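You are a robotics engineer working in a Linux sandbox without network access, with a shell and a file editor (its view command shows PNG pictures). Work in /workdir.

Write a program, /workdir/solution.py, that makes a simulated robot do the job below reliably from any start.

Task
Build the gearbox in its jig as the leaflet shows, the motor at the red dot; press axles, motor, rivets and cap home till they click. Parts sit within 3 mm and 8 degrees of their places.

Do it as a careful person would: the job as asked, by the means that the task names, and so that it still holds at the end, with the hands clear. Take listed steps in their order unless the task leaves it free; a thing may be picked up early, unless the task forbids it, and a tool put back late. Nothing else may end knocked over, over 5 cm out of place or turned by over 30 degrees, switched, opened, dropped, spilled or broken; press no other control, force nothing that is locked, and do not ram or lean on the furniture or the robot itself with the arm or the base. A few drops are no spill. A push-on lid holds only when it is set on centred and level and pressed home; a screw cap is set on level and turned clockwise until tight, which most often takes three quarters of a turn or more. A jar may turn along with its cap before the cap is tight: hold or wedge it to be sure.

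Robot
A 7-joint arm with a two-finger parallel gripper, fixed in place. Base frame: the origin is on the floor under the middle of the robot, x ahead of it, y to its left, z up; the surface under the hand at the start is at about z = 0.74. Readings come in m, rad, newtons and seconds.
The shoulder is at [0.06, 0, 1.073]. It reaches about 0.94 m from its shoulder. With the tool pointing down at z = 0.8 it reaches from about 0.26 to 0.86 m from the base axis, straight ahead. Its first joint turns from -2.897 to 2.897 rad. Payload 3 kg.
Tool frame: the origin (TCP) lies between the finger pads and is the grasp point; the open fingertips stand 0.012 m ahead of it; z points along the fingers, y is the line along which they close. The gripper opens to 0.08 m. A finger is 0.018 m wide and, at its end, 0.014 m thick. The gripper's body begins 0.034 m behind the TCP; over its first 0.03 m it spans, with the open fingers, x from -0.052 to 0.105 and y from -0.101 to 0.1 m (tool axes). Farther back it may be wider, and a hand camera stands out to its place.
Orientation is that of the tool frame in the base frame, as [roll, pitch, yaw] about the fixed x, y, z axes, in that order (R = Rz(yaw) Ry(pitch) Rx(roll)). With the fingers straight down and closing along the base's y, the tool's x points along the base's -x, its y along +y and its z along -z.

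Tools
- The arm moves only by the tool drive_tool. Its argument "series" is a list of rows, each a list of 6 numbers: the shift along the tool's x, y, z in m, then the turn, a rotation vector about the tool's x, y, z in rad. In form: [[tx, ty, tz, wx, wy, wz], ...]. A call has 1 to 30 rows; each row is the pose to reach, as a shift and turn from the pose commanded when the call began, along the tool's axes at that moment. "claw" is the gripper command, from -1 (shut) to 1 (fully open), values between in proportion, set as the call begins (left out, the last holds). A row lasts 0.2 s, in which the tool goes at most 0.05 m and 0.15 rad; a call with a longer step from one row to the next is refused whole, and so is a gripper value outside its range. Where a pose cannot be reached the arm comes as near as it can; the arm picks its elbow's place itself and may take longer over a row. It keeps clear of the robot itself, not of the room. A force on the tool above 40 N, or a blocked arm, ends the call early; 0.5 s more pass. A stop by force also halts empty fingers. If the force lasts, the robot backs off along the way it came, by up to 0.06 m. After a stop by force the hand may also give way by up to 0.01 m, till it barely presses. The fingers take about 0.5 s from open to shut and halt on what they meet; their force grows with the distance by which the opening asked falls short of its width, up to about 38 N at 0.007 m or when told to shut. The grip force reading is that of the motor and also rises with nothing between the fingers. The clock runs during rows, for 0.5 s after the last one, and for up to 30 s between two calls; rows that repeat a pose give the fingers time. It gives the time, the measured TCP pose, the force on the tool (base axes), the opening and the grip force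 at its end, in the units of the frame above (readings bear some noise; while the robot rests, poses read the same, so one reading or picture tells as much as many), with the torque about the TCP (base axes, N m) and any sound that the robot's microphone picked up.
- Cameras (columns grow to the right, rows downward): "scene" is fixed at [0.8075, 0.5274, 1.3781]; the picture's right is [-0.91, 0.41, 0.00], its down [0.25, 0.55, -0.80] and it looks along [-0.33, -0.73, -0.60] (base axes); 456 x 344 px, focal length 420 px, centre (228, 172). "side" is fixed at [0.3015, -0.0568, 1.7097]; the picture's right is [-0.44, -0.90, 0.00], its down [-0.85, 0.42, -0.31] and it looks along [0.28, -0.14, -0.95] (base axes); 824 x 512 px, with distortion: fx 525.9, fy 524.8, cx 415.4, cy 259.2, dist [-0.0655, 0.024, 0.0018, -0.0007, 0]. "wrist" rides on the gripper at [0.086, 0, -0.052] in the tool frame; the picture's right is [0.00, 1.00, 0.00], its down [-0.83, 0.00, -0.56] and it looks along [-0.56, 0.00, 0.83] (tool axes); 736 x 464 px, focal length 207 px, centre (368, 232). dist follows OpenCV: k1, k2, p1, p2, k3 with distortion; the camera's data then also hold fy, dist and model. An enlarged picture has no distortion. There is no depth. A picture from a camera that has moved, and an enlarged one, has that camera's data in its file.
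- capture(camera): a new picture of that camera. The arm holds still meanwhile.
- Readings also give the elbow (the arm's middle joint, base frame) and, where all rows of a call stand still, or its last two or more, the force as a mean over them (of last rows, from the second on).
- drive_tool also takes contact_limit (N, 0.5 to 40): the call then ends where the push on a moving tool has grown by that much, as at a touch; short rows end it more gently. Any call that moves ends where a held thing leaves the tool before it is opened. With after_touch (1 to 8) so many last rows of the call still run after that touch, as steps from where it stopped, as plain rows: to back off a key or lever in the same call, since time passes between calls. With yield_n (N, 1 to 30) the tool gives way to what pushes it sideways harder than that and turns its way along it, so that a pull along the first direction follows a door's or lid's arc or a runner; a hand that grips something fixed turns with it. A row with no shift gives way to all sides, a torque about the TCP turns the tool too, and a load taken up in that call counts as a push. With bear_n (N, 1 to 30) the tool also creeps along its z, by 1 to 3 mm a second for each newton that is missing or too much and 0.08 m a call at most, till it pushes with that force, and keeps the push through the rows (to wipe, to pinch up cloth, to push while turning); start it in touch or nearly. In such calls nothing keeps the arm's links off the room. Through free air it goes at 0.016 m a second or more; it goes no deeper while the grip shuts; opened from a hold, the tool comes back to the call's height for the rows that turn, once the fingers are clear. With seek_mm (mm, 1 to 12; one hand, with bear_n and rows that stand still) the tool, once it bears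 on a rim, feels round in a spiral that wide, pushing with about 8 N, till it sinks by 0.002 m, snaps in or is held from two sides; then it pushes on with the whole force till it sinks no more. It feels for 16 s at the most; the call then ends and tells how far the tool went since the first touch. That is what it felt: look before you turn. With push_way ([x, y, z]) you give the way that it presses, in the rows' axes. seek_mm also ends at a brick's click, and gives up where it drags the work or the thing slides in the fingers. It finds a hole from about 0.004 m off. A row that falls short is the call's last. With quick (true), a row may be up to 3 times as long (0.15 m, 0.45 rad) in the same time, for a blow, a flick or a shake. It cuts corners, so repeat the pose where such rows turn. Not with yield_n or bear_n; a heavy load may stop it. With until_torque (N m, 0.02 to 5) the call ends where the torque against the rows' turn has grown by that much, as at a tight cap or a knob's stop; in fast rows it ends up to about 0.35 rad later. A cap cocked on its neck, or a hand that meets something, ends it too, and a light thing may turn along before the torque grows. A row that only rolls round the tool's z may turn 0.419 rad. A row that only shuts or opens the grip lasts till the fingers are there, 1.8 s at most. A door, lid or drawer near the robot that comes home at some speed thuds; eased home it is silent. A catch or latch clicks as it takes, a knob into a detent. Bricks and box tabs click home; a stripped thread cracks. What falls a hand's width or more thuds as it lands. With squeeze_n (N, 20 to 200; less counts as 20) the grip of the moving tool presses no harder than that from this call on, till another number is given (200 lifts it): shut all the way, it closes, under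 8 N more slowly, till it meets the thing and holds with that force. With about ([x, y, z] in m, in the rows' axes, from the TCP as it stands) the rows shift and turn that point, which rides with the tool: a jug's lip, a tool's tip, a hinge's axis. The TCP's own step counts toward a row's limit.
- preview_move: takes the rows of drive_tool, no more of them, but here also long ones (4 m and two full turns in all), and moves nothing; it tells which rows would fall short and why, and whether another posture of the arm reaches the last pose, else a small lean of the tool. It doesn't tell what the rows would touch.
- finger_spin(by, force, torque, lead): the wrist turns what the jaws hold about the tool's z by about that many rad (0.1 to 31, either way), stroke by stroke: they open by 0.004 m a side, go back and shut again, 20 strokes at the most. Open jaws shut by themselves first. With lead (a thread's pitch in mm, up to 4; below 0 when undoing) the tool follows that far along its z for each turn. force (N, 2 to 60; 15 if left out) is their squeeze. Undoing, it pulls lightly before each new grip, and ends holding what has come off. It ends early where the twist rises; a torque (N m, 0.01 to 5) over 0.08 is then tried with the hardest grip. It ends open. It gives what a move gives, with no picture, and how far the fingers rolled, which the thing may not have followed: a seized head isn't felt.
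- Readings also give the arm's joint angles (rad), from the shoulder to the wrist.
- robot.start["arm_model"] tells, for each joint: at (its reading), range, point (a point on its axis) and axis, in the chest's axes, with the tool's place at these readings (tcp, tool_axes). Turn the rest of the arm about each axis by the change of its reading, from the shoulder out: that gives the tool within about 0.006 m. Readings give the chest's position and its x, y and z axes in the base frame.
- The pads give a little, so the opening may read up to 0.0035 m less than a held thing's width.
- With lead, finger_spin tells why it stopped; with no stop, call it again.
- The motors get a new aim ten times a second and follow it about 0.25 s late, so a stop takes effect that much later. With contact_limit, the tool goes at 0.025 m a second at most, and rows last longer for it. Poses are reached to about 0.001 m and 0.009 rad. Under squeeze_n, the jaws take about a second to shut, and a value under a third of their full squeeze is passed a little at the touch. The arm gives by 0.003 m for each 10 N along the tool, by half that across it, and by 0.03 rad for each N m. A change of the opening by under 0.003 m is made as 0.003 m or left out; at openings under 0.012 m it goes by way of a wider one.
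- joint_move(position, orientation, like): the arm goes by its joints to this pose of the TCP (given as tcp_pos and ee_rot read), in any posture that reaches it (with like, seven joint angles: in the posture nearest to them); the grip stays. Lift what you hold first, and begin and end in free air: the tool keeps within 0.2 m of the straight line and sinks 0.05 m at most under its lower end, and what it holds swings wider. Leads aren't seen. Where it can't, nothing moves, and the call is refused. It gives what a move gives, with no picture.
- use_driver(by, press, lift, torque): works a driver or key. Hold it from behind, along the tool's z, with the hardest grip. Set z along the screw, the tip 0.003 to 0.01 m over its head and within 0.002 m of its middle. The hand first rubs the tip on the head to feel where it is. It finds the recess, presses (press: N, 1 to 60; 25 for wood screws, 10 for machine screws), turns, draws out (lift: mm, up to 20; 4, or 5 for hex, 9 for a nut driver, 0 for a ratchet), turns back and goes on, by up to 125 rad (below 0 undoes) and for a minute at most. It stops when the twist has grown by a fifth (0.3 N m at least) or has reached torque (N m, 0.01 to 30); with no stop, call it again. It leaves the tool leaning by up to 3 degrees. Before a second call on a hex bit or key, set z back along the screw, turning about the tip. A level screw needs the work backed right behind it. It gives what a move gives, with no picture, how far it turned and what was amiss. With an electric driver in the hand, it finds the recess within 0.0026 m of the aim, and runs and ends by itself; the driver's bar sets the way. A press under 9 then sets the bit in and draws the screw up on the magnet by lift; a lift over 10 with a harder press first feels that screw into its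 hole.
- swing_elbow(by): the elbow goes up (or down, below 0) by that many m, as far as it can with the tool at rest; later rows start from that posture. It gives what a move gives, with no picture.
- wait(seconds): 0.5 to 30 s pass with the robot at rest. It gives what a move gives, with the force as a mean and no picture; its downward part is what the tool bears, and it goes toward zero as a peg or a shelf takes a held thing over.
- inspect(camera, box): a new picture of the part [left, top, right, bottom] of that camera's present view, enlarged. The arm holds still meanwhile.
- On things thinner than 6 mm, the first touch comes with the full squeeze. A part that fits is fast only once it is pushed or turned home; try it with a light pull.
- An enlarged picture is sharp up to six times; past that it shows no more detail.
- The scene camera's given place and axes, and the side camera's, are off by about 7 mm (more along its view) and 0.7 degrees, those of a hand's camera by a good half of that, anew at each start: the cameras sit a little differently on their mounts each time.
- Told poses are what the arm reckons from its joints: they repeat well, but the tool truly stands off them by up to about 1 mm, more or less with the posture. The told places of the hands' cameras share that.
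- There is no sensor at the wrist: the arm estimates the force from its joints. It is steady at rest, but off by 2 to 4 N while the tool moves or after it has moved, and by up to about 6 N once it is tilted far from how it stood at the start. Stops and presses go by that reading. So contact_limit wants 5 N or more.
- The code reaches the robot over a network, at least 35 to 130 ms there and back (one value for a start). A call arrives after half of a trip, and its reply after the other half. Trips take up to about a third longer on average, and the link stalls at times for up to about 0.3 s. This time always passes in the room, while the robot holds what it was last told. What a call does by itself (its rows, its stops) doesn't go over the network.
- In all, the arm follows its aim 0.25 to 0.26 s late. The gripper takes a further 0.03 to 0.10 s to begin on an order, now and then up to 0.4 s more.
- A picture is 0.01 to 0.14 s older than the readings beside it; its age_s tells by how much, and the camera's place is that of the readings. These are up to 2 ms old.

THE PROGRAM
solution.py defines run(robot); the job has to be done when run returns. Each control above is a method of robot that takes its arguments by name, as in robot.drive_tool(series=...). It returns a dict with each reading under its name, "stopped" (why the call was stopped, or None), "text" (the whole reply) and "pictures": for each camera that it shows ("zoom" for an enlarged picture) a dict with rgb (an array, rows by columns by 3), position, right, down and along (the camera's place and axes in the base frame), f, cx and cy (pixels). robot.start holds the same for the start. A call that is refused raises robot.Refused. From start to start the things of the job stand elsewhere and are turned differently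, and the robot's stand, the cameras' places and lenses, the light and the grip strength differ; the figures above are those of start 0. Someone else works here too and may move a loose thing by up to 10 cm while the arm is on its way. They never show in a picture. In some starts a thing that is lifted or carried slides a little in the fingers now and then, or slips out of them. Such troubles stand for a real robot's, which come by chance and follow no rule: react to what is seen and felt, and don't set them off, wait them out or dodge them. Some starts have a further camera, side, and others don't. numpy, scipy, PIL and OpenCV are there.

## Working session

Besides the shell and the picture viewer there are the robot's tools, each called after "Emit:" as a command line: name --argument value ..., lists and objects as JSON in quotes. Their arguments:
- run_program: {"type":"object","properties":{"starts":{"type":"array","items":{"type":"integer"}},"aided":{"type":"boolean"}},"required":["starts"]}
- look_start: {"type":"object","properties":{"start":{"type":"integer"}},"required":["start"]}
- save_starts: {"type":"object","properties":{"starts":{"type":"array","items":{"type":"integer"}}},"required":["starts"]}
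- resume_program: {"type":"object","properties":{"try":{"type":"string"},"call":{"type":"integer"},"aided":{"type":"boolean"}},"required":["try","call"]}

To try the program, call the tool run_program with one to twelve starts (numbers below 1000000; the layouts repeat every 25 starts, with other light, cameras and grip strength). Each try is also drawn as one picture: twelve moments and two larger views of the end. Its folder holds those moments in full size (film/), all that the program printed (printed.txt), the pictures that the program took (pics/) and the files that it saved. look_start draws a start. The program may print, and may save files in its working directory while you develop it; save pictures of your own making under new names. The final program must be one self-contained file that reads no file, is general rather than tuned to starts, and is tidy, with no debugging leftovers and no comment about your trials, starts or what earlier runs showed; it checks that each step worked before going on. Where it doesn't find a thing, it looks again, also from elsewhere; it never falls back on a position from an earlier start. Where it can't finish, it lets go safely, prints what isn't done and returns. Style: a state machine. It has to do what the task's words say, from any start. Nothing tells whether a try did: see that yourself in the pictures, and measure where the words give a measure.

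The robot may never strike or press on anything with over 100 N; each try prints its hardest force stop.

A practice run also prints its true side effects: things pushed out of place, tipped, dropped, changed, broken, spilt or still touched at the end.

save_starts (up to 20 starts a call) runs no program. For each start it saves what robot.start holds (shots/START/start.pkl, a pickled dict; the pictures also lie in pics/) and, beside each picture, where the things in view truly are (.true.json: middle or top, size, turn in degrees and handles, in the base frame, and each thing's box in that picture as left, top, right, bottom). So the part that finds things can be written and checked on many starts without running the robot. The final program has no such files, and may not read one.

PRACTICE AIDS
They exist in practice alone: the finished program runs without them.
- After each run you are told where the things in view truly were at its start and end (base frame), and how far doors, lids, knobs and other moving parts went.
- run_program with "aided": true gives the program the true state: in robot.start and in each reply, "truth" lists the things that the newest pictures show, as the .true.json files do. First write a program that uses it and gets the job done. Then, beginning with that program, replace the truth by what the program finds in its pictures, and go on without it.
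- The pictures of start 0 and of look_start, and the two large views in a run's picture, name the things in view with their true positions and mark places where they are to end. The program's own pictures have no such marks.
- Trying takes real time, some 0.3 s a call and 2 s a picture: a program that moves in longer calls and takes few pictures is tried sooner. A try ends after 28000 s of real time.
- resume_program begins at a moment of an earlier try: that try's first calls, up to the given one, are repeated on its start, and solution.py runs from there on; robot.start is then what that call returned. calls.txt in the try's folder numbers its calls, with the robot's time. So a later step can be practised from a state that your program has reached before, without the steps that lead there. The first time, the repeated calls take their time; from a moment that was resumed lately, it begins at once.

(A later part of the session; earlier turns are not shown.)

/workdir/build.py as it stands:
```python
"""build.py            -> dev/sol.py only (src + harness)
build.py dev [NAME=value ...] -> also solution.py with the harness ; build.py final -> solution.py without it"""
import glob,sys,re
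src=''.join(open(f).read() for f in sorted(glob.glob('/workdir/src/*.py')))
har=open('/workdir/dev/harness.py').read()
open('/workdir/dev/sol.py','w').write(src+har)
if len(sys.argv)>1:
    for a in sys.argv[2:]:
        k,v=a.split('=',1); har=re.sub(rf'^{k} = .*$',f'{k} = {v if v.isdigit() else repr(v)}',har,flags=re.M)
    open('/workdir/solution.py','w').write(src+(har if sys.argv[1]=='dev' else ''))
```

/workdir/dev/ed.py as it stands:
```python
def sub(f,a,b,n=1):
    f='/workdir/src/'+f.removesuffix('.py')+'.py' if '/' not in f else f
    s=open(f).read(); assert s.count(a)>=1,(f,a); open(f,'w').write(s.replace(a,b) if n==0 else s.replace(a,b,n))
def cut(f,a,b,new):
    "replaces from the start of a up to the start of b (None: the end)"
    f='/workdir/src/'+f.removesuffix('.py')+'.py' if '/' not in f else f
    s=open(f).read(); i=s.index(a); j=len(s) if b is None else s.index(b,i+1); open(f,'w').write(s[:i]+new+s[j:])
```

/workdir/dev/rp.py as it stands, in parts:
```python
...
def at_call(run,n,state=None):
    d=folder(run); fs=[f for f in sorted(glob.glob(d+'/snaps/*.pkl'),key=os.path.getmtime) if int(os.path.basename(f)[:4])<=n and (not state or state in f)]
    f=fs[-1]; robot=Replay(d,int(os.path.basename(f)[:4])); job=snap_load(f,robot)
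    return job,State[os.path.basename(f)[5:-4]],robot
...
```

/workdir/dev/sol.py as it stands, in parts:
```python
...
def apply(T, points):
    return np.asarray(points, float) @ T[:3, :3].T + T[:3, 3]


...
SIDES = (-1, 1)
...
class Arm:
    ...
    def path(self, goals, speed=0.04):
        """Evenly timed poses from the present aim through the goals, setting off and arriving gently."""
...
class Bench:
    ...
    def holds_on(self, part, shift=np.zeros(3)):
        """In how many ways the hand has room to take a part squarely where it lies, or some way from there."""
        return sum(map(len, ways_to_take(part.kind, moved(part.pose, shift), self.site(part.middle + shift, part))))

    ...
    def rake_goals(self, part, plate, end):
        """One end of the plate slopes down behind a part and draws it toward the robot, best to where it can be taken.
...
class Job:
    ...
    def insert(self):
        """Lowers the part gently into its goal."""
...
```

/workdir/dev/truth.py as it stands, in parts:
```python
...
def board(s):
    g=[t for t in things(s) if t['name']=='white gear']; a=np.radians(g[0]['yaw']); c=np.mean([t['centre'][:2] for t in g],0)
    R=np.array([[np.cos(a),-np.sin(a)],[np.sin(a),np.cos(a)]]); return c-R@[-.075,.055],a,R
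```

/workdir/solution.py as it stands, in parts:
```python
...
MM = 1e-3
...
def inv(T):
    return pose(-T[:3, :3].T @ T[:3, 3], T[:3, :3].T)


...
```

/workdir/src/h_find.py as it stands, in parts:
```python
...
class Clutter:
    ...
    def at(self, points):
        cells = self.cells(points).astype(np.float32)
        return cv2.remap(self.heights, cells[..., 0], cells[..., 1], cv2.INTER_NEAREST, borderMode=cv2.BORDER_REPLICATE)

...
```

```bash
cd /workdir && cat src/i_bench.py; sed -n 318,350p src/j_job.py
```

```text
# ---------------------------------------------------------------- the leaflet's steps and the bench

@dataclass(eq=False)
class Step:
    kind: Kind
    seat: tuple             # in mm from the middle of the case's underside
    entry: float            # the part is guided over so many mm above its seat
    lifts: tuple = (0,)     # the heights above its seat at which it may be let go
    clicks: bool = False


AXLE_TOP = 37
STEPS = [
    Step(CASE, (0, 0, 0), 6),
    *(Step(AXLE, (x, 0, 4), top - 4, clicks=True) for x, top in zip(AXLE_X, BOSS_TOPS)),
    *(Step(GEAR, (x, 0, top), AXLE_TOP - top, (30 - top, 31.5 - top)) for x, top in zip(AXLE_X[:3], BOSS_TOPS)),
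    Step(OUTPUT, (AXLE_X[3], 0, BOSS_TOPS[3]), AXLE_TOP - BOSS_TOPS[3], (7.5, 9)),
    Step(MOTOR, (MOTOR_X, 0, 8.75), 9, (0, 2, 4, 5.5), clicks=True),
    *(Step(kind, (x, 0, top + 7.5), AXLE_TOP - top - 7.5, (23 - top, 24.5 - top)) for kind, x, top in zip(SLEEVES, AXLE_X, BOSS_TOPS)),
    Step(PLATE, (0, 0, 34), 21),
    *(Step(RIVET, (x, y, 28), 9, (0, 2, 4), clicks=True) for x, y in POSTS),
    Step(ROLLER, (AXLE_X[3], 0, 37), 18, (0, 3, 6)),
    Step(CAP, (AXLE_X[3], 0, 49), 6, (0, 2), clicks=True)]

# What holds a part upright on the board: the places, the height of the part's underside, the guided depth.
HOLDERS = {AXLE: (AXLE_CUPS, 6, 11), RIVET: (RIVET_CUPS, 9, 9), MOTOR: ([MOTOR_RING], 10, 7)}
UPSIDE_DOWN = pose(R=DOWN)
RAKE = 80 * MM          # how far a part is drawn out of a corner
FAR = 0.79              # beyond this reach the hand has to lean


@dataclass(eq=False)
class Goal:
    """A place to bring a part to, with all the poses in which it may be let go there."""
    name: str
    seat: np.ndarray
    entry: float
    poses: np.ndarray
    costs: np.ndarray
    ends: np.ndarray = None     # for raking, where it is drawn to from each pose


def alike_poses(kind, T, count=24):
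    """The poses that a part cannot be told apart in."""
    turns = list(spins(np.zeros(3), count if kind.round else 2 if kind is MOTOR else 1))
    flips = [np.eye(4), pose(EZ * kind.height * MM, rot(EX * math.pi))][:1 + kind.flips]
    return [T @ turn @ flip for flip in flips for turn in turns]


def guided_goal(name, kind, seat, entry, lifts, cost):
    rows = [(moved(T, EZ * lift * MM), cost + 0.2 * (lift - lifts[0])) for lift in lifts for T in alike_poses(kind, seat)]
    return Goal(name, seat, entry * MM, *map(np.array, zip(*rows)))


class Bench:
    """What is known of where everything is."""

    def __init__(self, joints, board, jig):
        self.joints, self.board, self.jig = joints, board, jig
        self.fixtures = [board, jig]
        self.loose = []
        self.spares = {}        # for each kind, the next likeliest places of a part
        self.built = {}         # the part of each step that is done
        self.failed = []        # poses that the tool did not get to
        self.clutter = None

    @property
    def floor(self):
        return self.board.pose[2, 3]

    def things(self, but=None):
        return [thing for thing in [*self.fixtures, *self.built.values(), *self.loose] if thing is not but]

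    def missing(self):
        """How many parts of each kind are nowhere to be seen."""
        return Counter(step.kind for step in STEPS if step not in self.built) - Counter(part.kind for part in self.loose)

    def carries(self, part, slack, but=None):
        """Whether the bench or a known thing lies close under a part."""
        corners = np.vstack(part.blocks)
        low, high = corners.min(0) - slack, corners.max(0) + slack
        blocks = [block for thing in self.things(but) for block in thing.blocks]
        return low[2] < self.floor or any((block.max(0) > low).all() and (block.min(0) < high).all() for block in blocks)

    def seat(self, step):
        return self.jig.pose @ pose(np.add(step.seat, (0, 0, JIG_TOP)) * MM)

    def register(self, views, fixture):
        """What makes told poses true near the jig or the board, in the posture of these views."""
        whole = near = fixture.kind.shape
        if fixture is self.jig and self.built:
            near = Shape()
            for step in self.built:
                near.include(step.kind.shape, np.add(step.seat, (0, 0, JIG_TOP)), rims=not step.kind.toothed)
            whole = Shape().include(near).include(whole)
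        solids = [part.solid for part in self.loose if distance(part.middle, fixture.middle) < 0.2]

        def error(x):
            return fixture.pose @ flat_pose(*x) @ inv(fixture.pose)

        x = np.zeros(4)
        for shape, spread, widths in ((whole, (1.5, 1.5, 0.5, 0.3), (2, 1.3, 0.8, 0.5)),
                                      (near, (0.4, 0.4, 0.1, 0.3), (0.5, 0.35, 0.25))):
            x, met = fit_edges(lambda x: [(v, shape, fixture.pose, solids, error(x) @ v.pose) for v in views],
                               x, np.array(spread) * (MM, MM, MM, DEG), widths)
        return error(x) if met > 0.25 else np.eye(4), met

    def on_jig(self, part):
        return (np.abs(apply(inv(self.jig.pose), part.middle)[:2]) < np.array([76, 42]) * MM + min(part.kind.radius, 0.03) / 2).all()

    def undo(self, step):
        """Counts a step as not done, and with it those whose parts keep the hand from its part."""
        for later in STEPS[STEPS.index(step):]:
            on_its_axis = later.seat[:2] == step.seat[:2] and later.kind is not GEAR
            covers = later.seat[0] >= step.seat[0] if step.kind is GEAR else on_its_axis
            if (covers or later.kind is PLATE) and later in self.built:
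                self.loose.append(self.built.pop(later))

    def relief(self, things, centre, half, cell, margins):
        origin = centre[:2] - half * MM
        points = grid(flat_pose(*origin, 0, 0), (0, 2 * half), (0, 2 * half), cell)
        heights = np.zeros(points.shape[:2], np.float32)
        for block in sorted((block for thing in things for block in thing.blocks), key=lambda b: b[:, 2].max()):
            fill_hull(heights, (block[:, :2] - origin) / (cell * MM), float(block[:, 2].max()))
        return Relief(np.maximum(heights, self.clutter.at(points) + np.float32(self.floor)), origin, cell * MM, margins)

    def overview(self, but=None):
        return self.relief(self.things(but), at(self.board.pose, -100, -130), 640, 4, (6, 14))

    def site(self, centre, part, lying_there=True, reach=50):
        guards = [Thing(GUARD, axle.pose) for step, axle in self.built.items()
                  if step.kind is AXLE and distance(axle.middle[:2], centre[:2]) > 12 * MM]
        near = self.relief(self.things(part) + guards, centre, reach + part.kind.radius / MM, 0.5, (0.6, 1.5, 3))
        return Site(self.joints, near, self.overview(None if lying_there else part), self.failed)

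    def free_spot(self, part=None):
        """An open place on the mat that the arm reaches with ease, away from where a part lies now."""
        relief = self.overview()
        heights = relief.maps[0]
        room = cv2.distanceTransform(np.uint8(heights < self.floor + MM), cv2.DIST_L2, 5) * relief.cell
        points = np.dstack([*np.meshgrid(*[o + np.arange(len(heights)) * relief.cell for o in relief.origin]), 0 * heights + self.floor])
        reach = np.linalg.norm((points - self.joints.shoulder)[..., :2], axis=2)
        wanted = 0.085 + (part.kind.radius if part else 0) / 2
        score = np.minimum(room, wanted) - np.maximum(np.abs(reach - 0.52) - 0.06, 0)
        score -= 0.03 * np.linalg.norm(points - self.jig.pose[:3, 3], axis=2)
        return points[np.unravel_index(score.argmax(), score.shape)]

    def open_goal(self, name, part, turns, costs, lifts=(0.5,)):
        """Poses on a free spot, for some turns of the part."""
        spot, rows = self.free_spot(part), []
        for (R, cost), lift in itertools.product(zip(turns, costs), lifts):
            T = about_middle(part.kind, spot, R)
            rise = self.floor + lift * MM - apply(T, part.kind.shape.corners)[:, 2].min()
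            rows.append((moved(T, EZ * rise), cost + 0.15 * lift))
        return Goal(name, pose(spot), 0.0, *map(np.array, zip(*rows)))

    def goals(self, part, step, used):
        """Where a part may go next, best first: its seat, or a place from which that is easier to reach."""
        kind, tilt = part.kind, tilt_of(part.pose)
        tilt = min(tilt, math.pi - tilt) if kind.flips else tilt
        if step:
            cost = 5.0 * (tilt > 25 * DEG and kind not in (RIVET, MOTOR) and used["upright"] + used["holder"] < 3)
            yield guided_goal("seat", kind, self.seat(step), step.entry, step.lifts, cost)
        if kind in HOLDERS:
            yield from self.holder_goals(part, 3.0 + 3 * used["holder"])
        else:
            for share, cost in ((0, 3.0), (0.3, 3.5), (0.6, 5.0), (0.9, 7.0)):
                if not share or share * kind.tipping < tilt and not kind.length:
                    yield self.tilted_goal("upright", part, share * kind.tipping, cost + 3 * used["upright"])
        if not kind.length and kind is not GEAR and tilt > 40 * DEG:
            for angle, cost in ((90, 5.0), (105, 6.0)) if tilt > 140 * DEG else ((90, 9.0),):
                yield self.tilted_goal("lying", part, angle * DEG, cost + 4 * used["lying"])

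    def holder_goals(self, part, cost):
        """The free holders of a part's kind that are nearest to the jig."""
        places, height, entry = HOLDERS[part.kind]
        seats = [self.board.pose @ pose(np.r_[place, height] * MM) for place in places]
        seats = [T for T in seats if all(distance(other.middle[:2], T[:2, 3]) > 0.012 + other.kind.radius / 2
                                         for other in self.loose if not other.kind.length)]
        for T in sorted(seats, key=lambda T: distance(T[:3, 3], self.jig.pose[:3, 3]))[:2]:
            yield guided_goal("holder", replace(part.kind, flats=False), T, entry, (0, 2, 4), cost)

    def tilted_goal(self, name, part, tilt, cost):
        """A free spot, with the part tilted by an angle; a lying part is best left across the arm's reach."""
        outward = direction(self.joints.bearing(self.free_spot(part)))
        ends = [T[:3, :3] for T in alike_poses(part.kind, np.eye(4), 1)][::1 + (part.kind is MOTOR)]
        turns = [rot(EZ * angle * DEG) @ rot(EY * side * tilt) @ end
                 for angle in range(0, 360, 30 if tilt else 15) for side in (SIDES if tilt else (1,)) for end in ends]
        costs = [cost + 3 * abs(R[:, 2] @ outward) * (name == "lying") for R in turns]
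        return self.open_goal(name, part, turns, costs, (0.5, 4, 12, 28) if tilt else (0.5, 3))

    def plan(self, part, step, used):
        """The next move for a part, or None where the hand has no room to take it."""
        site = self.site(part.middle, part)
        ways, best = [grasps for grasps in ways_to_take(part.kind, part.pose, site) if grasps], None
        for goal in self.goals(part, step, used) if ways else ():
            if not best or goal.costs.min() + min(grasps[0].cost for grasps in ways) < best.cost:
                best = self.plan_onward(part, ways, goal, best)
        for slant in (0, 8, -8, 15, -15, 20, -20):
            if not best and slant == 8 and self.reach(part) > FAR - 0.05:
                best = self.plan_rake(part)
            if not best or best.cost > 16 and not slant:
                ways += rough_ways(part.kind, part.pose, site, slant)
                best = self.plan_onward(part, ways, self.aside_goal(part, 11.0 + 6 * used["aside"]), best)
        return best

    def reach(self, part):
        return distance(part.middle[:2], self.joints.shoulder[:2])

    def holds_on(self, part, shift=np.zeros(3)):
        """In how many ways the hand has room to take a part squarely where it lies, or some way from there."""
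        return sum(map(len, ways_to_take(part.kind, moved(part.pose, shift), self.site(part.middle + shift, part))))

    def cornered(self, part):
        return self.reach(part) > FAR or not self.holds_on(part)

    def loose_plate(self):
        return next((part for part in self.loose if part.kind is PLATE), None)

    def rake_goals(self, part, plate, end):
        """One end of the plate slopes down behind a part and draws it toward the robot, best to where it can be taken.

        In the big hole the part follows the plate; at a plain edge it mostly goes the way that the edge faces.
        """
        corners, inward = np.vstack(part.blocks), -direction(self.joints.bearing(part.middle))
        drawn = [thing for thing in self.loose if thing is plate or distance(thing.middle, part.middle) < 0.06]
        before, after = (self.relief(things, part.middle, 220, 1, (2,))
                         for things in (self.things(part), [thing for thing in self.things() if thing not in drawn]))
        outline = np.array([(x, y, 0) for x in range(-68, 69, 4) for y in range(-27, 28, 6)]) * MM
        yaws = [yaw for yaw in np.arange(0, 360, 5) * DEG if direction(yaw) @ inward > 0.5]
        stuck = cache(lambda *cell: 7 / (1 + self.holds_on(part, np.array(cell) * 8 * MM) / 15))
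        rows = []
        for yaw, slope, offset in itertools.product(yaws, (22, 28, 35, 42, 50), (0, -4, 4, -12, 12)):
            back, caught = direction(yaw), end < 0 and abs(offset) < 5
            foot = part.middle + back * (((corners - part.middle) @ back).min() - 4 * MM) + np.cross(EZ, back) * offset * MM
            foot[2] = corners[:, 2].min() + 1.5 * MM
            T = pose(foot, rot(EZ * yaw) @ rot(-EY * slope * DEG)) @ flat_pose(68 * MM, 0, 0, math.pi * (end > 0))
            for swerve in np.arange(-30, 31, 10) * DEG:
                way, course = direction(yaw + swerve), direction(yaw + swerve * (1 if caught else 0.3))
                lead = np.ptp(corners[:, 2]) / math.tan(slope * DEG) / (way @ back)
                if before.room(apply(T, outline) - way * lead)[0] < 0:
                    continue
                steps = np.arange(-lead, RAKE, 4 * MM)[:, None, None]
                free = np.minimum(after.room(apply(T, outline) + steps * way)[0],
                                  after.room(corners + 1.5 * MM * EZ + (steps + lead / 2).clip(0) * course)[0]) > 0
                drag = steps[np.argmin(np.r_[free, False]) - 1].item()
                if drag > 20 * MM and free[0]:
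                    cost = 6 * (1 - course @ inward) + 4 * (1 - drag / RAKE) + ((slope - 40) / 15) ** 2 + abs(offset) / 8
                    cost += (1 if caught else 3) * (0.5 + (swerve / 0.5) ** 2) + stuck(*np.round(course * drag / (8 * MM)))
                    rows.append((moved(T, -way * lead), cost, moved(T, way * drag)))
        rows.sort(key=second)
        return [Goal("rake", part.pose, 0.0, *map(np.array, zip(*rows[i:i + 200]))) for i in range(0, len(rows), 200)]

    def plan_rake(self, part):
        """How to take the plate, as long as it is loose, and draw a small part out of its corner with it."""
        plate, best = self.loose_plate(), None
        if not plate or part.kind.length:
            return None
        ways, site = list(ways_to_take(PLATE, plate.pose, self.site(plate.middle, plate))), self.site(part.middle, plate, False, 160)
        for end in SIDES:
            far_holds = [[grasp for grasp in way if end * (inv(grasp.part) @ grasp.tool)[0, 3] < -20 * MM] for way in ways]
            for goal in self.rake_goals(part, plate, end):
                best = cheapest_move(far_holds, goal, site, best)
        return best

    def aside_goal(self, part, cost=0.0):
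        """A free spot, with the part leaning as it does now."""
        turns = [rot(EZ * angle * DEG) @ part.pose[:3, :3] for angle in range(0, 360, 15)]
        return self.open_goal("aside", part, turns, [cost] * len(turns), (1.5, 10, 20, 35))

    def plan_onward(self, part, ways, goal, best=None):
        site = self.site(goal.seat[:3, 3], part, False, 50 if goal.ends is None else 160)
        return cheapest_move(ways, goal, site, best)

    def plan_push(self, part, step):
        """An upright grasp with which to bring home a part that is in its guide already."""
        seat = self.seat(step)
        up = EZ * max(part.middle[2] - at(seat, z=part.kind.height / 2)[2], 0.0)
        home = moved(part.pose, -up)
        grasps = [grasp for way in ways_to_take(part.kind, home, self.site(part.middle, part)) for grasp in way]
        best = min(grasps, key=lambda grasp: grasp.cost + 4 * tilt_of(grasp.tool @ UPSIDE_DOWN), default=None)
        return best and replace(best, tool=moved(best.tool, up), part=moved(best.part, up), spot=best.part,
                                goal=Goal("home", best.part, step.entry * MM, None, None))

    def look_poses(self, part, eyes, avoid):
        """Two poses of the tool, turned alike, from which the camera sees a part well."""
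        centre, scale = part.middle, 1.6 if part.kind.length else 1.0
        bearing = self.joints.bearing(centre)
        pairs, costs = [], []
        for yaw, lean, (x, z, cost) in itertools.product(np.arange(12) * 30 * DEG + bearing, (0, 15, 30), LOOKS):
            R = tool_axes(yaw, direction(bearing - math.pi / 2) * lean * DEG)
            pairs.append([pose(centre - R @ (x, 45 * side, z) * MM * scale, R) for side in SIDES])
            cost += 2 * abs(R[:, 1] @ part.pose[:3, 2]) * (part.kind is AXLE)
            costs.append(cost + sum(max(0.0, 1.2 - distance(eyes.camera(pairs[-1][0])[:3, 3], old) / 0.1) for old in avoid))
        pairs = np.array(pairs)
        costs = costs + Site(self.joints, None, self.overview(), self.failed).rate(pairs, finger_points(0, 80), aloft=True).mean(1)
        points = apply(part.pose, part.kind.shape.corners[::3]) * 0.8 + centre * 0.2
        others = [thing for thing in self.things(part) if distance(thing.middle, centre) < thing.kind.radius + 0.05]
        best = np.argsort(costs)[:40]
        for i in best:
            for T in pairs[i]:
                eye = eyes.camera(T)[:3, 3]
                costs[i] += 2 * np.mean(sum(thing.hides(points, eye) for thing in others) > 0)
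        i = min(best, key=lambda i: costs[i])
        return list(pairs[i]) if np.isfinite(costs[i]) else []


# Where a part may lie in the tool's x and z (mm) to be looked at, and what each choice costs.
LOOKS = ((45, 75, 0.1), (10, 80, 0.0), (-35, 85, 0.6), (-80, 110, 1.5))
        views = self.scan(rough, self.tries["survey"])
        fingers = []
        for gap in (0.016, 0.07):
            arm.move(pose(at(rough, -150, -330, 90), arm.aim[:3, :3]), gap=gap, rest=3)
            fingers.append(eyes.look_at_fingers())
        eyes.fit_place(fingers)
        for view in views:
            eyes.correct(view)
        _, rough = spot_board(views, rough, (-260, 260), (-200, 200), 3, 2)
        board = Thing(BOARD, fit_pose(views, BOARD, rough, (5, 5, 3, 0.01, 0.01, 2), (4, 2.5, 1.5))[0])
        met = eyes.fit_turn(views, [board], (2, 1.2, 0.8, 0.5))
        eyes.balance(views, board)
        jig_met, T = spot_slab(JIG, views, board.pose, [board])
        if min(met, jig_met) < 0.45:
            self.tries["survey"] += 1
            return State.SURVEY if self.tries["survey"] < 3 else State.FINISH
        jig = Thing(JIG, T)
        eyes.fit_place(fingers)
        eyes.fit_turn(views, [board, jig], (1, 0.6, 0.4, 0.3))
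        self.bench = Bench(arm.joints, board, jig)
        self.bench.loose = [Thing(AXLE, board.pose @ pose(np.r_[place, HOLDERS[AXLE][1]] * MM)) for place in AXLE_CUPS]
        self.first_views = views
        self.take_stock(views, (5, 11, 17, 25))
        return State.CHOOSE

    def search(self):
        """Looks over the whole field again."""
        self.tries["search"] += 1
        if self.tries["search"] > MOST_SEARCHES:
            return State.FINISH
        self.take_stock(self.scan(self.bench.board.pose, self.tries["search"] - 1), (2, 7, 12, 18, 25, 33, 41, 50))
        return State.CHOOSE
```

```bash
cd /workdir && cat dev/t80.py; cat dev/rp.py; python build.py; time python -u dev/t80.py 034_start23:373
```

```text
from t50 import *
np.set_printoptions(legacy='1.25',precision=0,suppress=True,linewidth=200)
for a in sys.argv[1:]:
    run,n=a.split(':'); job,st,robot=at_call(run,int(n),'PLAN'); b=job.bench; p=job.raked or job.part; B=b.board.pose; t=time.time()
    m=b.plan_rake(p)
    if not m: print(a,None); continue
    S=inv(B)@m.spot; E=inv(B)@m.end; d=(E-S)[:3,3]; H=inv(m.part)@m.tool; end=1 if H[0,3]<0 else -1
    back=-end*S[:3,0]; foot=at(S,68*end)
    print(a,p.kind.name,apply(inv(B),p.middle)/MM,f'cost {m.cost:.1f} end {end} yaw {math.atan2(back[1],back[0])/DEG:.0f} slope {math.asin(back[2])/DEG:.0f} way {math.atan2(d[1],d[0])/DEG:.0f} len {np.linalg.norm(d)/MM:.0f} foot',foot/MM,'to',(foot+d)/MM,f'{time.time()-t:.0f}s')
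"offline replay: job,state,robot = at_call('015_start0', n) loads the last snapshot at or before call n"
from mt import *
import sol,glob,os,time,truth
from sol import _LOG,snap_load,traced
class Replay:
    class Refused(Exception): pass
    def __init__(s,d,n):
        s.d,s.n,s.t=d,n,0; s.log=pickle.load(open(d+'/log.pkl','rb'))
        ks=[k for k in sorted(s.log) if s.log[k][0]=='inspect']; fs=sorted(glob.glob(d+'/pics/*_zoom.png'),key=lambda f:int(os.path.basename(f).split('_')[0])); s.files=dict(zip(ks[::-1],fs[::-1])) if len(fs)>len(ks) else dict(zip(ks,fs))
        if os.path.exists(d+'/start.pkl'): s.start=pickle.load(open(d+'/start.pkl','rb'))
    def reply(s,n):
        name,kw,r=s.log[n]; r=dict(r)
        if r.get('pictures'): r['pictures']={c:{**p,'rgb':cv2.imread(s.files[n])[:,:,::-1].copy()} for c,p in r['pictures'].items()}
        return name,r
    def __getattr__(s,name):
        def call(**kw):
            while True:
                s.n+=1; nm,r=s.reply(s.n)
                if nm==name: s.t=r.get('time',s.t); return r
                if name=='drive_tool':
                    s.n-=1; return s.reply(max(k for k in s.log if k<=s.n and s.log[k][0]==name))[1]
        return call
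def folder(run): return sorted(glob.glob(f'/workdir/runs/*{run}'))[-1]
def at_call(run,n,state=None):
    d=folder(run); fs=[f for f in sorted(glob.glob(d+'/snaps/*.pkl'),key=os.path.getmtime) if int(os.path.basename(f)[:4])<=n and (not state or state in f)]
    f=fs[-1]; robot=Replay(d,int(os.path.basename(f)[:4])); job=snap_load(f,robot)
    return job,State[os.path.basename(f)[5:-4]],robot
def view_at(job,robot,n):
    "the picture of call n with the job's calibration"
    job.arm.reading=robot.reply(max(k for k in robot.log if k<=n and robot.log[k][0]=='drive_tool'))[1]
    v=job.eyes.adopt(View(robot.reply(n)[1]['pictures']['zoom']))
    return job.bench.clutter.mark(v) if job.bench else v
def pics_after(robot,n,count): return [k for k in sorted(robot.log) if k>n and robot.log[k][0]=='inspect'][:count]
def show_log():
    print('\n'.join(_LOG)); _LOG.clear()
034_start23:373 cap [179. 141.   5.] cost 12.7 end 1 yaw -135 slope 35 way -125 len 68 foot [203. 151.   2.] to [164.  95.   2.] 97s
real	1m37.974s
user	1m29.431s
sys	0m4.058s
```

```bash
cd /workdir && cat dev/t81.py; cat dev/t78.py | head -40; ls runs | tail -12
```

```text
from t50 import *
np.set_printoptions(legacy='1.25',precision=0,suppress=True,linewidth=200)
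job,st,robot=at_call('034_start23',373,'PLAN'); b=job.bench; p=job.raked or job.part; B=b.board.pose; plate=b.loose_plate()
ways=list(ways_to_take(PLATE, plate.pose, b.site(plate.middle, plate))); site=b.site(p.middle,plate,False,160)
for end in SIDES:
    t=time.time(); gs=b.rake_goals(p,plate,end); print(end,sum(len(g.poses) for g in gs),time.time()-t)
    H=np.array([inv(x.part)@x.tool for way in ways for x in way if end*(inv(x.part)@x.tool)[0,3]<-20*MM]); n=0
    for g in gs:
        for T,c,E in zip(g.poses,g.costs,g.ends):
            S=inv(B)@T; d=(inv(B)@E-S)[:3,3]; back=-end*S[:3,0]; foot=at(S,68*end)
            if (foot+d)[1]>0.1: continue
            r0=site.rate(T@H,finger_points(54,58)); r1=site.rate(E@H,finger_points(54,58))
            if n<14: print(f' {c:.1f} yaw {math.atan2(back[1],back[0])/DEG:.0f} slope {math.asin(back[2])/DEG:.0f} way {math.atan2(d[1],d[0])/DEG:.0f}',foot[:2]/MM,(foot+d)[:2]/MM,r0.min().round(1),r1.min().round(1),(r0+r1).min().round(1))
            n+=1
    print(n)
from t50 import *
np.set_printoptions(legacy='1.25',precision=0,suppress=True,linewidth=200)
for run,n in (('034_start23',373),('034_start23',396)):
  job,st,robot=at_call(run,n,'PLAN'); b=job.bench; part=job.raked or job.part; B=b.board.pose; plate=b.loose_plate(); print(part.kind.name)
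  ways=list(ways_to_take(PLATE, plate.pose, b.site(plate.middle, plate)))
  corners = np.vstack(part.blocks); drawn=[plate,part]
  before, after = (b.relief(things, part.middle, 220, 1, (2,)) for things in (b.things(part), [t for t in b.things() if t not in drawn]))
  outline = np.array([(x, y, 0) for x in range(-68, 69, 4) for y in range(-27, 28, 6)]) * MM
  site=b.site(part.middle,plate,False,160); end=1
  H=np.array([inv(x.part)@x.tool for way in ways for x in way if end*(inv(x.part)@x.tool)[0,3]<-20*MM])[::2]
  for yaw, slope, off in itertools.product(range(-150, -80, 10), (28, 42), (0,-12,12,-20,20)):
    back=B[:3,:3]@direction(yaw*DEG); side=np.cross(EZ,back)
    foot = part.middle + back * (((corners - part.middle) @ back).min() - 4 * MM)+side*off*MM
    foot[2] = corners[:, 2].min() + 1.5 * MM
    T = pose(foot, rot(EZ * math.atan2(back[1],back[0])) @ rot(-EY * slope * DEG)) @ flat_pose(68 * MM, 0, 0, math.pi * (end > 0))
    res=[]
    for swerve in range(-40,51,10):
        way=rot(EZ*swerve*DEG)@back
        lead = np.ptp(corners[:, 2]) / math.tan(slope * DEG) / (way @ back)
        T0=moved(T,-way*lead)
        if before.room(apply(T0,outline))[0]<=0: continue
        ts=np.arange(-lead,0.1,4*MM)
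        ok=after.room(apply(T,outline)+ts[:,None,None]*way)[0]>0
        ok&=(after.room(corners+1.5*MM*EZ+(ts[:,None,None]+8*MM)*way)[0]>0)|(ts<0)
        d=ts[np.argmin(ok)-1] if not ok.all() else 0.1
        if not ok[0] or d<12*MM: continue
        c0=site.rate(T0@H,finger_points(54,58))
        while d>12*MM and np.isfinite(c0).any():
            c=c0+site.rate(moved(T,way*d)@H,finger_points(54,58))
            if np.isfinite(c).any(): res.append(f"{swerve}:{np.round(apply(inv(B),part.middle+way*d)[:2]/MM)}{c.min():.1f}"); break
            d-=0.015
    if res: print(yaw,slope,off,*res)
033_start15
033_start18
033_start22
033_start23
033_start24
033_start7
034_start0
034_start1
034_start15
034_start2
034_start23
034_start24
```

Emit:
look_start --start 23

```text
time: 0.0
tcp_pos: [0.4916, -0.0626, 1.0487]
ee_rot: [-3.141, 0.0, -3.14]
force: [0.0, 0.0, 0.0]
ft_torque: [0.0, 0.0, 0.0]
finger_gap: 0.08
finger_force: 0.2
joint angles: [-0.112, -0.309, -0.031, 2.464, -0.012, 0.986, -0.136]
elbow: [0.0419, -0.0009, 1.3991]
chest position: [0.0, -0.0001, 1.073]
chest axes: [[1.0, 0.0004, 0.0], [-0.0004, 1.0, 0.0], [0.0, 0.0, 1.0]]
pictures: runs/035_start23/pics/000_scene.png, runs/035_start23/pics/000_wrist.png, runs/035_start23/pics/000_side.png
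```

View /workdir/runs/035_start23/pics/000_side.png

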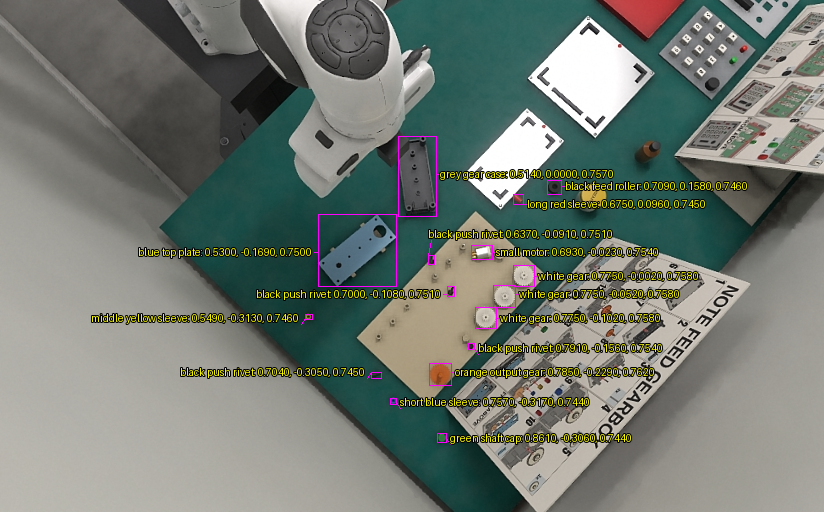

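View /workdir/runs/035_start23/pics/000_scene.png

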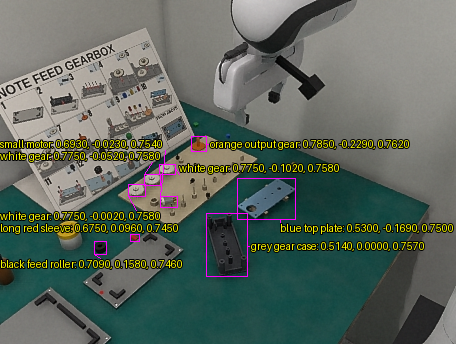

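```bash
cd /workdir && cat > dev/t82.py <<'E'
from t50 import *
np.set_printoptions(legacy='1.25',precision=0,suppress=True,linewidth=200)
job,st,robot=at_call('034_start23',373,'PLAN'); b=job.bench; p=job.raked or job.part; B=b.board.pose
t=time.time()
for y in range(130,55,-10):
    print(y,[b.holds_on(p,(at(B,x,y)-p.middle)*(1,1,0)) for x in range(110,220,10)])
print(time.time()-t)
print([ (q.kind.name,(apply(inv(B),q.middle)/MM)) for q in b.loose])
E
python -u dev/t82.py
```

```text
130 [0, 0, 0, 0, 0, 0, 0, 0, 0, 0, 0]
120 [0, 0, 0, 0, 0, 0, 0, 0, 0, 0, 0]
110 [0, 0, 0, 0, 0, 0, 0, 0, 0, 0, 0]
100 [32, 32, 32, 32, 0, 0, 0, 0, 0, 0, 0]
90 [73, 73, 73, 73, 57, 19, 19, 0, 0, 0, 0]
80 [0, 0, 0, 0, 0, 0, 20, 0, 0, 0, 0]
70 [0, 0, 0, 0, 0, 0, 61, 120, 121, 97, 23]
60 [0, 0, 0, 0, 0, 0, 83, 188, 172, 123, 69]
61.42637014389038
[('plate', array([  42., -190.,   11.])), ('roller', array([-285.,  -12.,    7.])), ('cap', array([179., 141.,   5.])), ('rivet', array([29., 70.,  6.])), ('rivet', array([-36., -83.,  11.])), ('rivet', array([178., -17.,   6.])), ('rivet', array([-19., -20.,  11.]))]
```

```bash
cd /workdir && cat > /tmp/e1.py <<'E'
import sys; sys.path.insert(0,'/workdir/dev')
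from ed import *
sub('i_bench','def rake_goals(self, part, plate, end):','def rake_goals(self, part, plate, end, stuck):')
sub('i_bench','''        stuck = cache(lambda *cell: 7 / (1 + self.holds_on(part, np.array(cell) * 8 * MM) / 15))
''','')
sub('i_bench','''        for end in SIDES:
            far_holds''','''        stuck = cache(lambda *cell: 7 / (1 + self.holds_on(part, np.array(cell) * 8 * MM) / 15))
        for end in SIDES:
            far_holds''')
sub('i_bench','self.rake_goals(part, plate, end):','self.rake_goals(part, plate, end, stuck):')
E
python /tmp/e1.py; python build.py; cat dev/harness.py; ls runs/034_start23/snaps | sed -n '/^03[5-9]/p' | tr '\n' ' '
```

```text
# ---- development harness (not part of the final program)
import pickle, time, os, sys, traceback, io
np.set_printoptions(precision=2, suppress=True, linewidth=170)
_G = globals()
def _named():
    d = {}
    for k, v in list(_G.items()):
        if isinstance(v, (Kind, Shape, Step)) or isinstance(v, type) and v.__module__ == __name__: d[k] = v
        if k in ('SLEEVES', 'STEPS'):
            for i, x in enumerate(v): d[f'{k}{i}'] = x
    return d
def snap_dump(job, path):
    import copy
    ids = {id(v): k for k, v in _named().items()}; ids[id(job.robot)] = 'robot'
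    for views in (job.first_views, job.views):
        if views:
            if not hasattr(views[0], 'file'):
                views[0].file = os.path.basename(path)[:4] + '.views'; vs = [copy.copy(v) for v in views]
                for v in vs: [v.__dict__.pop(k, 0) for k in ('light', 'labels')]; v.weight = np.float32(1); v.hand = []; v.rgb = cv2.imencode('.png', v.rgb)[1]
                pickle.dump([v.__dict__ for v in vs], open('snaps/' + views[0].file, 'wb')); views[0].file = os.path.abspath('snaps/' + views[0].file)
            ids[id(views)] = views[0].file
    class P(pickle.Pickler):
        def persistent_id(self, o): return ids.get(id(o))
    lens = job.eyes.lens; rgb = lens.rgb; lens.rgb = None; rd = job.arm.reading; job.arm.reading = {k: v for k, v in rd.items() if k != 'pictures'}
    with open(path, 'wb') as f: P(f).dump(job)
    lens.rgb = rgb; job.arm.reading = rd
def snap_load(path, robot):
    d = _named(); d['robot'] = robot
    class U(pickle.Unpickler):
        def persistent_load(self, k):
            if k not in d:
                d[k] = [View.__new__(View) for _ in range(9)]; f = os.path.dirname(path) + '/' + os.path.basename(k)
                f = f if os.path.exists(f) else max(__import__('glob').glob(os.path.dirname(path) + '/../../*' + os.path.dirname(path)[:-6].split('_')[-1] + '/snaps/' + os.path.basename(k)))
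                for v, s in zip(d[k], pickle.load(open(f, 'rb'))): v.__dict__.update(s); v.rgb = cv2.imdecode(v.rgb, 1)
                d[k][0].__dict__.pop('file', 0)
            return d[k]
    job = U(open(path, 'rb')).load()
    for o, k, v in ((job, 'first_views', []), (job, 'views', []), (job, 'mislaid', set()), (job, 'raked', None), (job, 'suspects', []), (job.arm, 'asked', 0.0), (job.bench, 'spares', {}), (job.bench, 'failed', [])):
        if o and not hasattr(o, k): setattr(o, k, v)
    if isinstance(job.mislaid, set): job.mislaid = {k: job.arm.pose[:3, 3] for k in job.mislaid}
    return job
class Recorder:
    def __init__(s, robot, n=0): s._r, s.start, s.Refused, s.n, s.log, s.t = robot, robot.start, robot.Refused, n, {}, 0
    def __getattr__(s, name):
        def call(**kw):
            r = getattr(s._r, name)(**kw); s.n += 1; s.t = r.get('time', s.t)
            keep = dict(r)
            if r.get('pictures'): keep['pictures'] = {c: {k: v for k, v in p.items() if k != 'rgb'} for c, p in r['pictures'].items()}
            s.log[s.n] = (name, kw, keep)
            if name == 'joint_move': LOG(f"    #{s.n} joint_move {r.get('stopped')} q={np.array(r['joint angles'])}")
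            if name == 'drive_tool' and (r.get('stopped') or r.get('heard') or 'bear_n' in kw or r['force'][2] > 6):
                LOG(f"    #{s.n} {[f'{k}={v}' for k, v in kw.items() if k not in ('series', 'push_way')]} {str(r.get('stopped') or '')[:40][11:]} {r.get('heard') or ''} p={np.array(r['tcp_pos'])*1000} F={np.round(r['force'])} {r.get('the tool went since the first touch') or ''}")
            return r
        return call
_LOG = []
def LOG(*a): _LOG.append(' '.join(map(str, a)))
def describe(job):
    p = job.part
    if not p or not job.bench: return ''
    s = f"{p.kind.name} b={apply(inv(job.bench.board.pose), p.middle) / MM} t{tilt_of(p.pose) / DEG:.0f}"
    if p.kind is job.step.kind:
        o = job.offset_from_seat()
        if o[0] < 10: s += f" seat{np.array(o)}"
    return s
_fit_pose, _identify = fit_pose, identify
_quiet = [0]
def fit_pose(views, kind, T, *a, **k):
    R, met = _fit_pose(views, kind, T, *a, **k)
    if not _quiet[0]: LOG(f"    fit {kind.name} met={met:.2f} d={(at(R, z=kind.height/2) - at(T, z=kind.height/2)) / MM} r={rotvec(R @ inv(T)) / DEG}")
    return R, met
def identify(kind, centre, *a, **k):
    _quiet[0] += 1; s, T = _identify(kind, centre, *a, **k); _quiet[0] -= 1
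    if k.get('close', True): LOG(f"    identify {kind.name} score={s:.2f} d={(at(T, z=kind.height/2) - centre) / MM} tilt={tilt_of(T) / DEG:.0f}")
    return s, T
_fih = Job.find_in_hand
def find_in_hand(self, view):
    b = self.held; n = len(_LOG); _fih(self, view); mets = [l.split('met=')[1][:4] for l in _LOG[n:]]; del _LOG[n:]; z = self.part.kind.height / 2
    LOG(f"    hand {' '.join(mets)} d={(at(self.held, z=z) - at(b, z=z)) / MM} r={rotvec(self.held @ inv(b)) / DEG}")
Job.find_in_hand = find_in_hand
_register = Bench.register
def register(self, views, fixture):
    C, met = _register(self, views, fixture); c = fixture.pose[:3, 3]
    LOG(f"    register met={met:.2f} d={(apply(C, c) - c) / MM} r={heading(C) / DEG:.2f}"); return C, met
Bench.register = register
def traced(job, state, robot, save=True):
    if save: snap_dump(job, f'snaps/{robot.n:04d}_{state.name}.pkl')
    t = time.process_time(); n = robot.n; at_ = len(_LOG)
    nxt = job.enter(state)
    extra = ''
    if state is State.PLAN and job.move:
        m = job.move; put = m.spot @ inv(m.part) @ m.tool; c = inv(m.tool) @ m.part
        extra = f" goal={m.goal.name if m.goal else 'rake'} cost={m.cost:.1f} w={m.width:.1f} rough={m.rough} tilt {angle_between(m.tool[:3, 2], -EZ) / DEG:.0f}->{angle_between(put[:3, 2], -EZ) / DEG:.0f} lift={(m.spot[2, 3] - m.goal.seat[2, 3]) / MM if m.goal else 0:.1f} mid={at(c, z=job.part.kind.height / 2) / MM}"
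    if state is State.PICK: extra = f" gap={job.arm.gap / MM:.1f}"
    if state in (State.SURVEY, State.SEARCH) and job.bench:
        extra = ' ' + '; '.join(f"{p.kind.name}{np.round(apply(inv(job.bench.board.pose), p.middle) / MM).astype(int)}{f'{p.score:.2f}'[1:] if p.score < 1 else ''}" for p in job.bench.loose) + f" fix={job.eyes.fix[:3, 3] / MM}{rotvec(job.eyes.fix) / DEG}"
    _LOG.insert(at_, f"[{n}] {state.name}->{nxt.name} {describe(job)}{extra} q3={job.arm.reading['joint angles'][2]:.2f} cpu={time.process_time() - t:.1f} t={robot.t:.0f}")
    return nxt
RESUME = None
STOP_AFTER = 99
def run(robot):
    os.makedirs('snaps', exist_ok=True); t0 = time.process_time(); counts = Counter()
    if RESUME:
        robot = Recorder(robot, int(os.path.basename(RESUME)[:4])); job = snap_load(RESUME, robot); state = State[os.path.basename(RESUME)[5:-4]]
    else:
        pickle.dump(robot.start, open('start.pkl', 'wb')); robot = Recorder(robot); job = Job(robot); state = State.SURVEY
    try:
        while state is not State.DONE:
            counts[state.name] += 1
            state = traced(job, state, robot)
            open('trace.txt', 'w').write('\n'.join(_LOG) + '\n')
            if job.bench and len(job.bench.built) >= STOP_AFTER and state is State.CHOOSE: state = State.FINISH
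    except Exception:
        LOG(traceback.format_exc()); print(traceback.format_exc()[-500:])
    open('trace.txt', 'w').write('\n'.join(_LOG) + '\n'); pickle.dump(robot.log, open('log.pkl', 'wb'))
    print('built', len(job.bench.built) if job.bench else 0, 'cpu', round(time.process_time() - t0), {k: counts[k] for k in ('SEARCH', 'LOCATE', 'PICK', 'PRESS')})
0352_CARRY.pkl 0353_ALIGN.pkl 0355_CARRY.pkl 0357_ALIGN.pkl 0359_CARRY.pkl 0361_ALIGN.pkl 0364_INSERT.pkl 0365_RELEASE.pkl 0367_CHECK.pkl 0369_CHOOSE.pkl 0369_LOCATE.pkl 0373_PICK.pkl 0373_PLAN.pkl 0379_CARRY.pkl 0380_ALIGN.pkl 0383_INSERT.pkl 0384_RAKE.pkl 0387_CARRY.pkl 0388_INSERT.pkl 0389_RELEASE.pkl 0391_LOCATE.pkl 0396_CHOOSE.pkl 0396_LOCATE.pkl 0396_PLAN.pkl 
```

```bash
cd /workdir && python build.py dev && du -sh runs && df -h . | tail -1
```

```text
5.7G	runs
/dev/vda        252G  7.3G   74G   9% /
```

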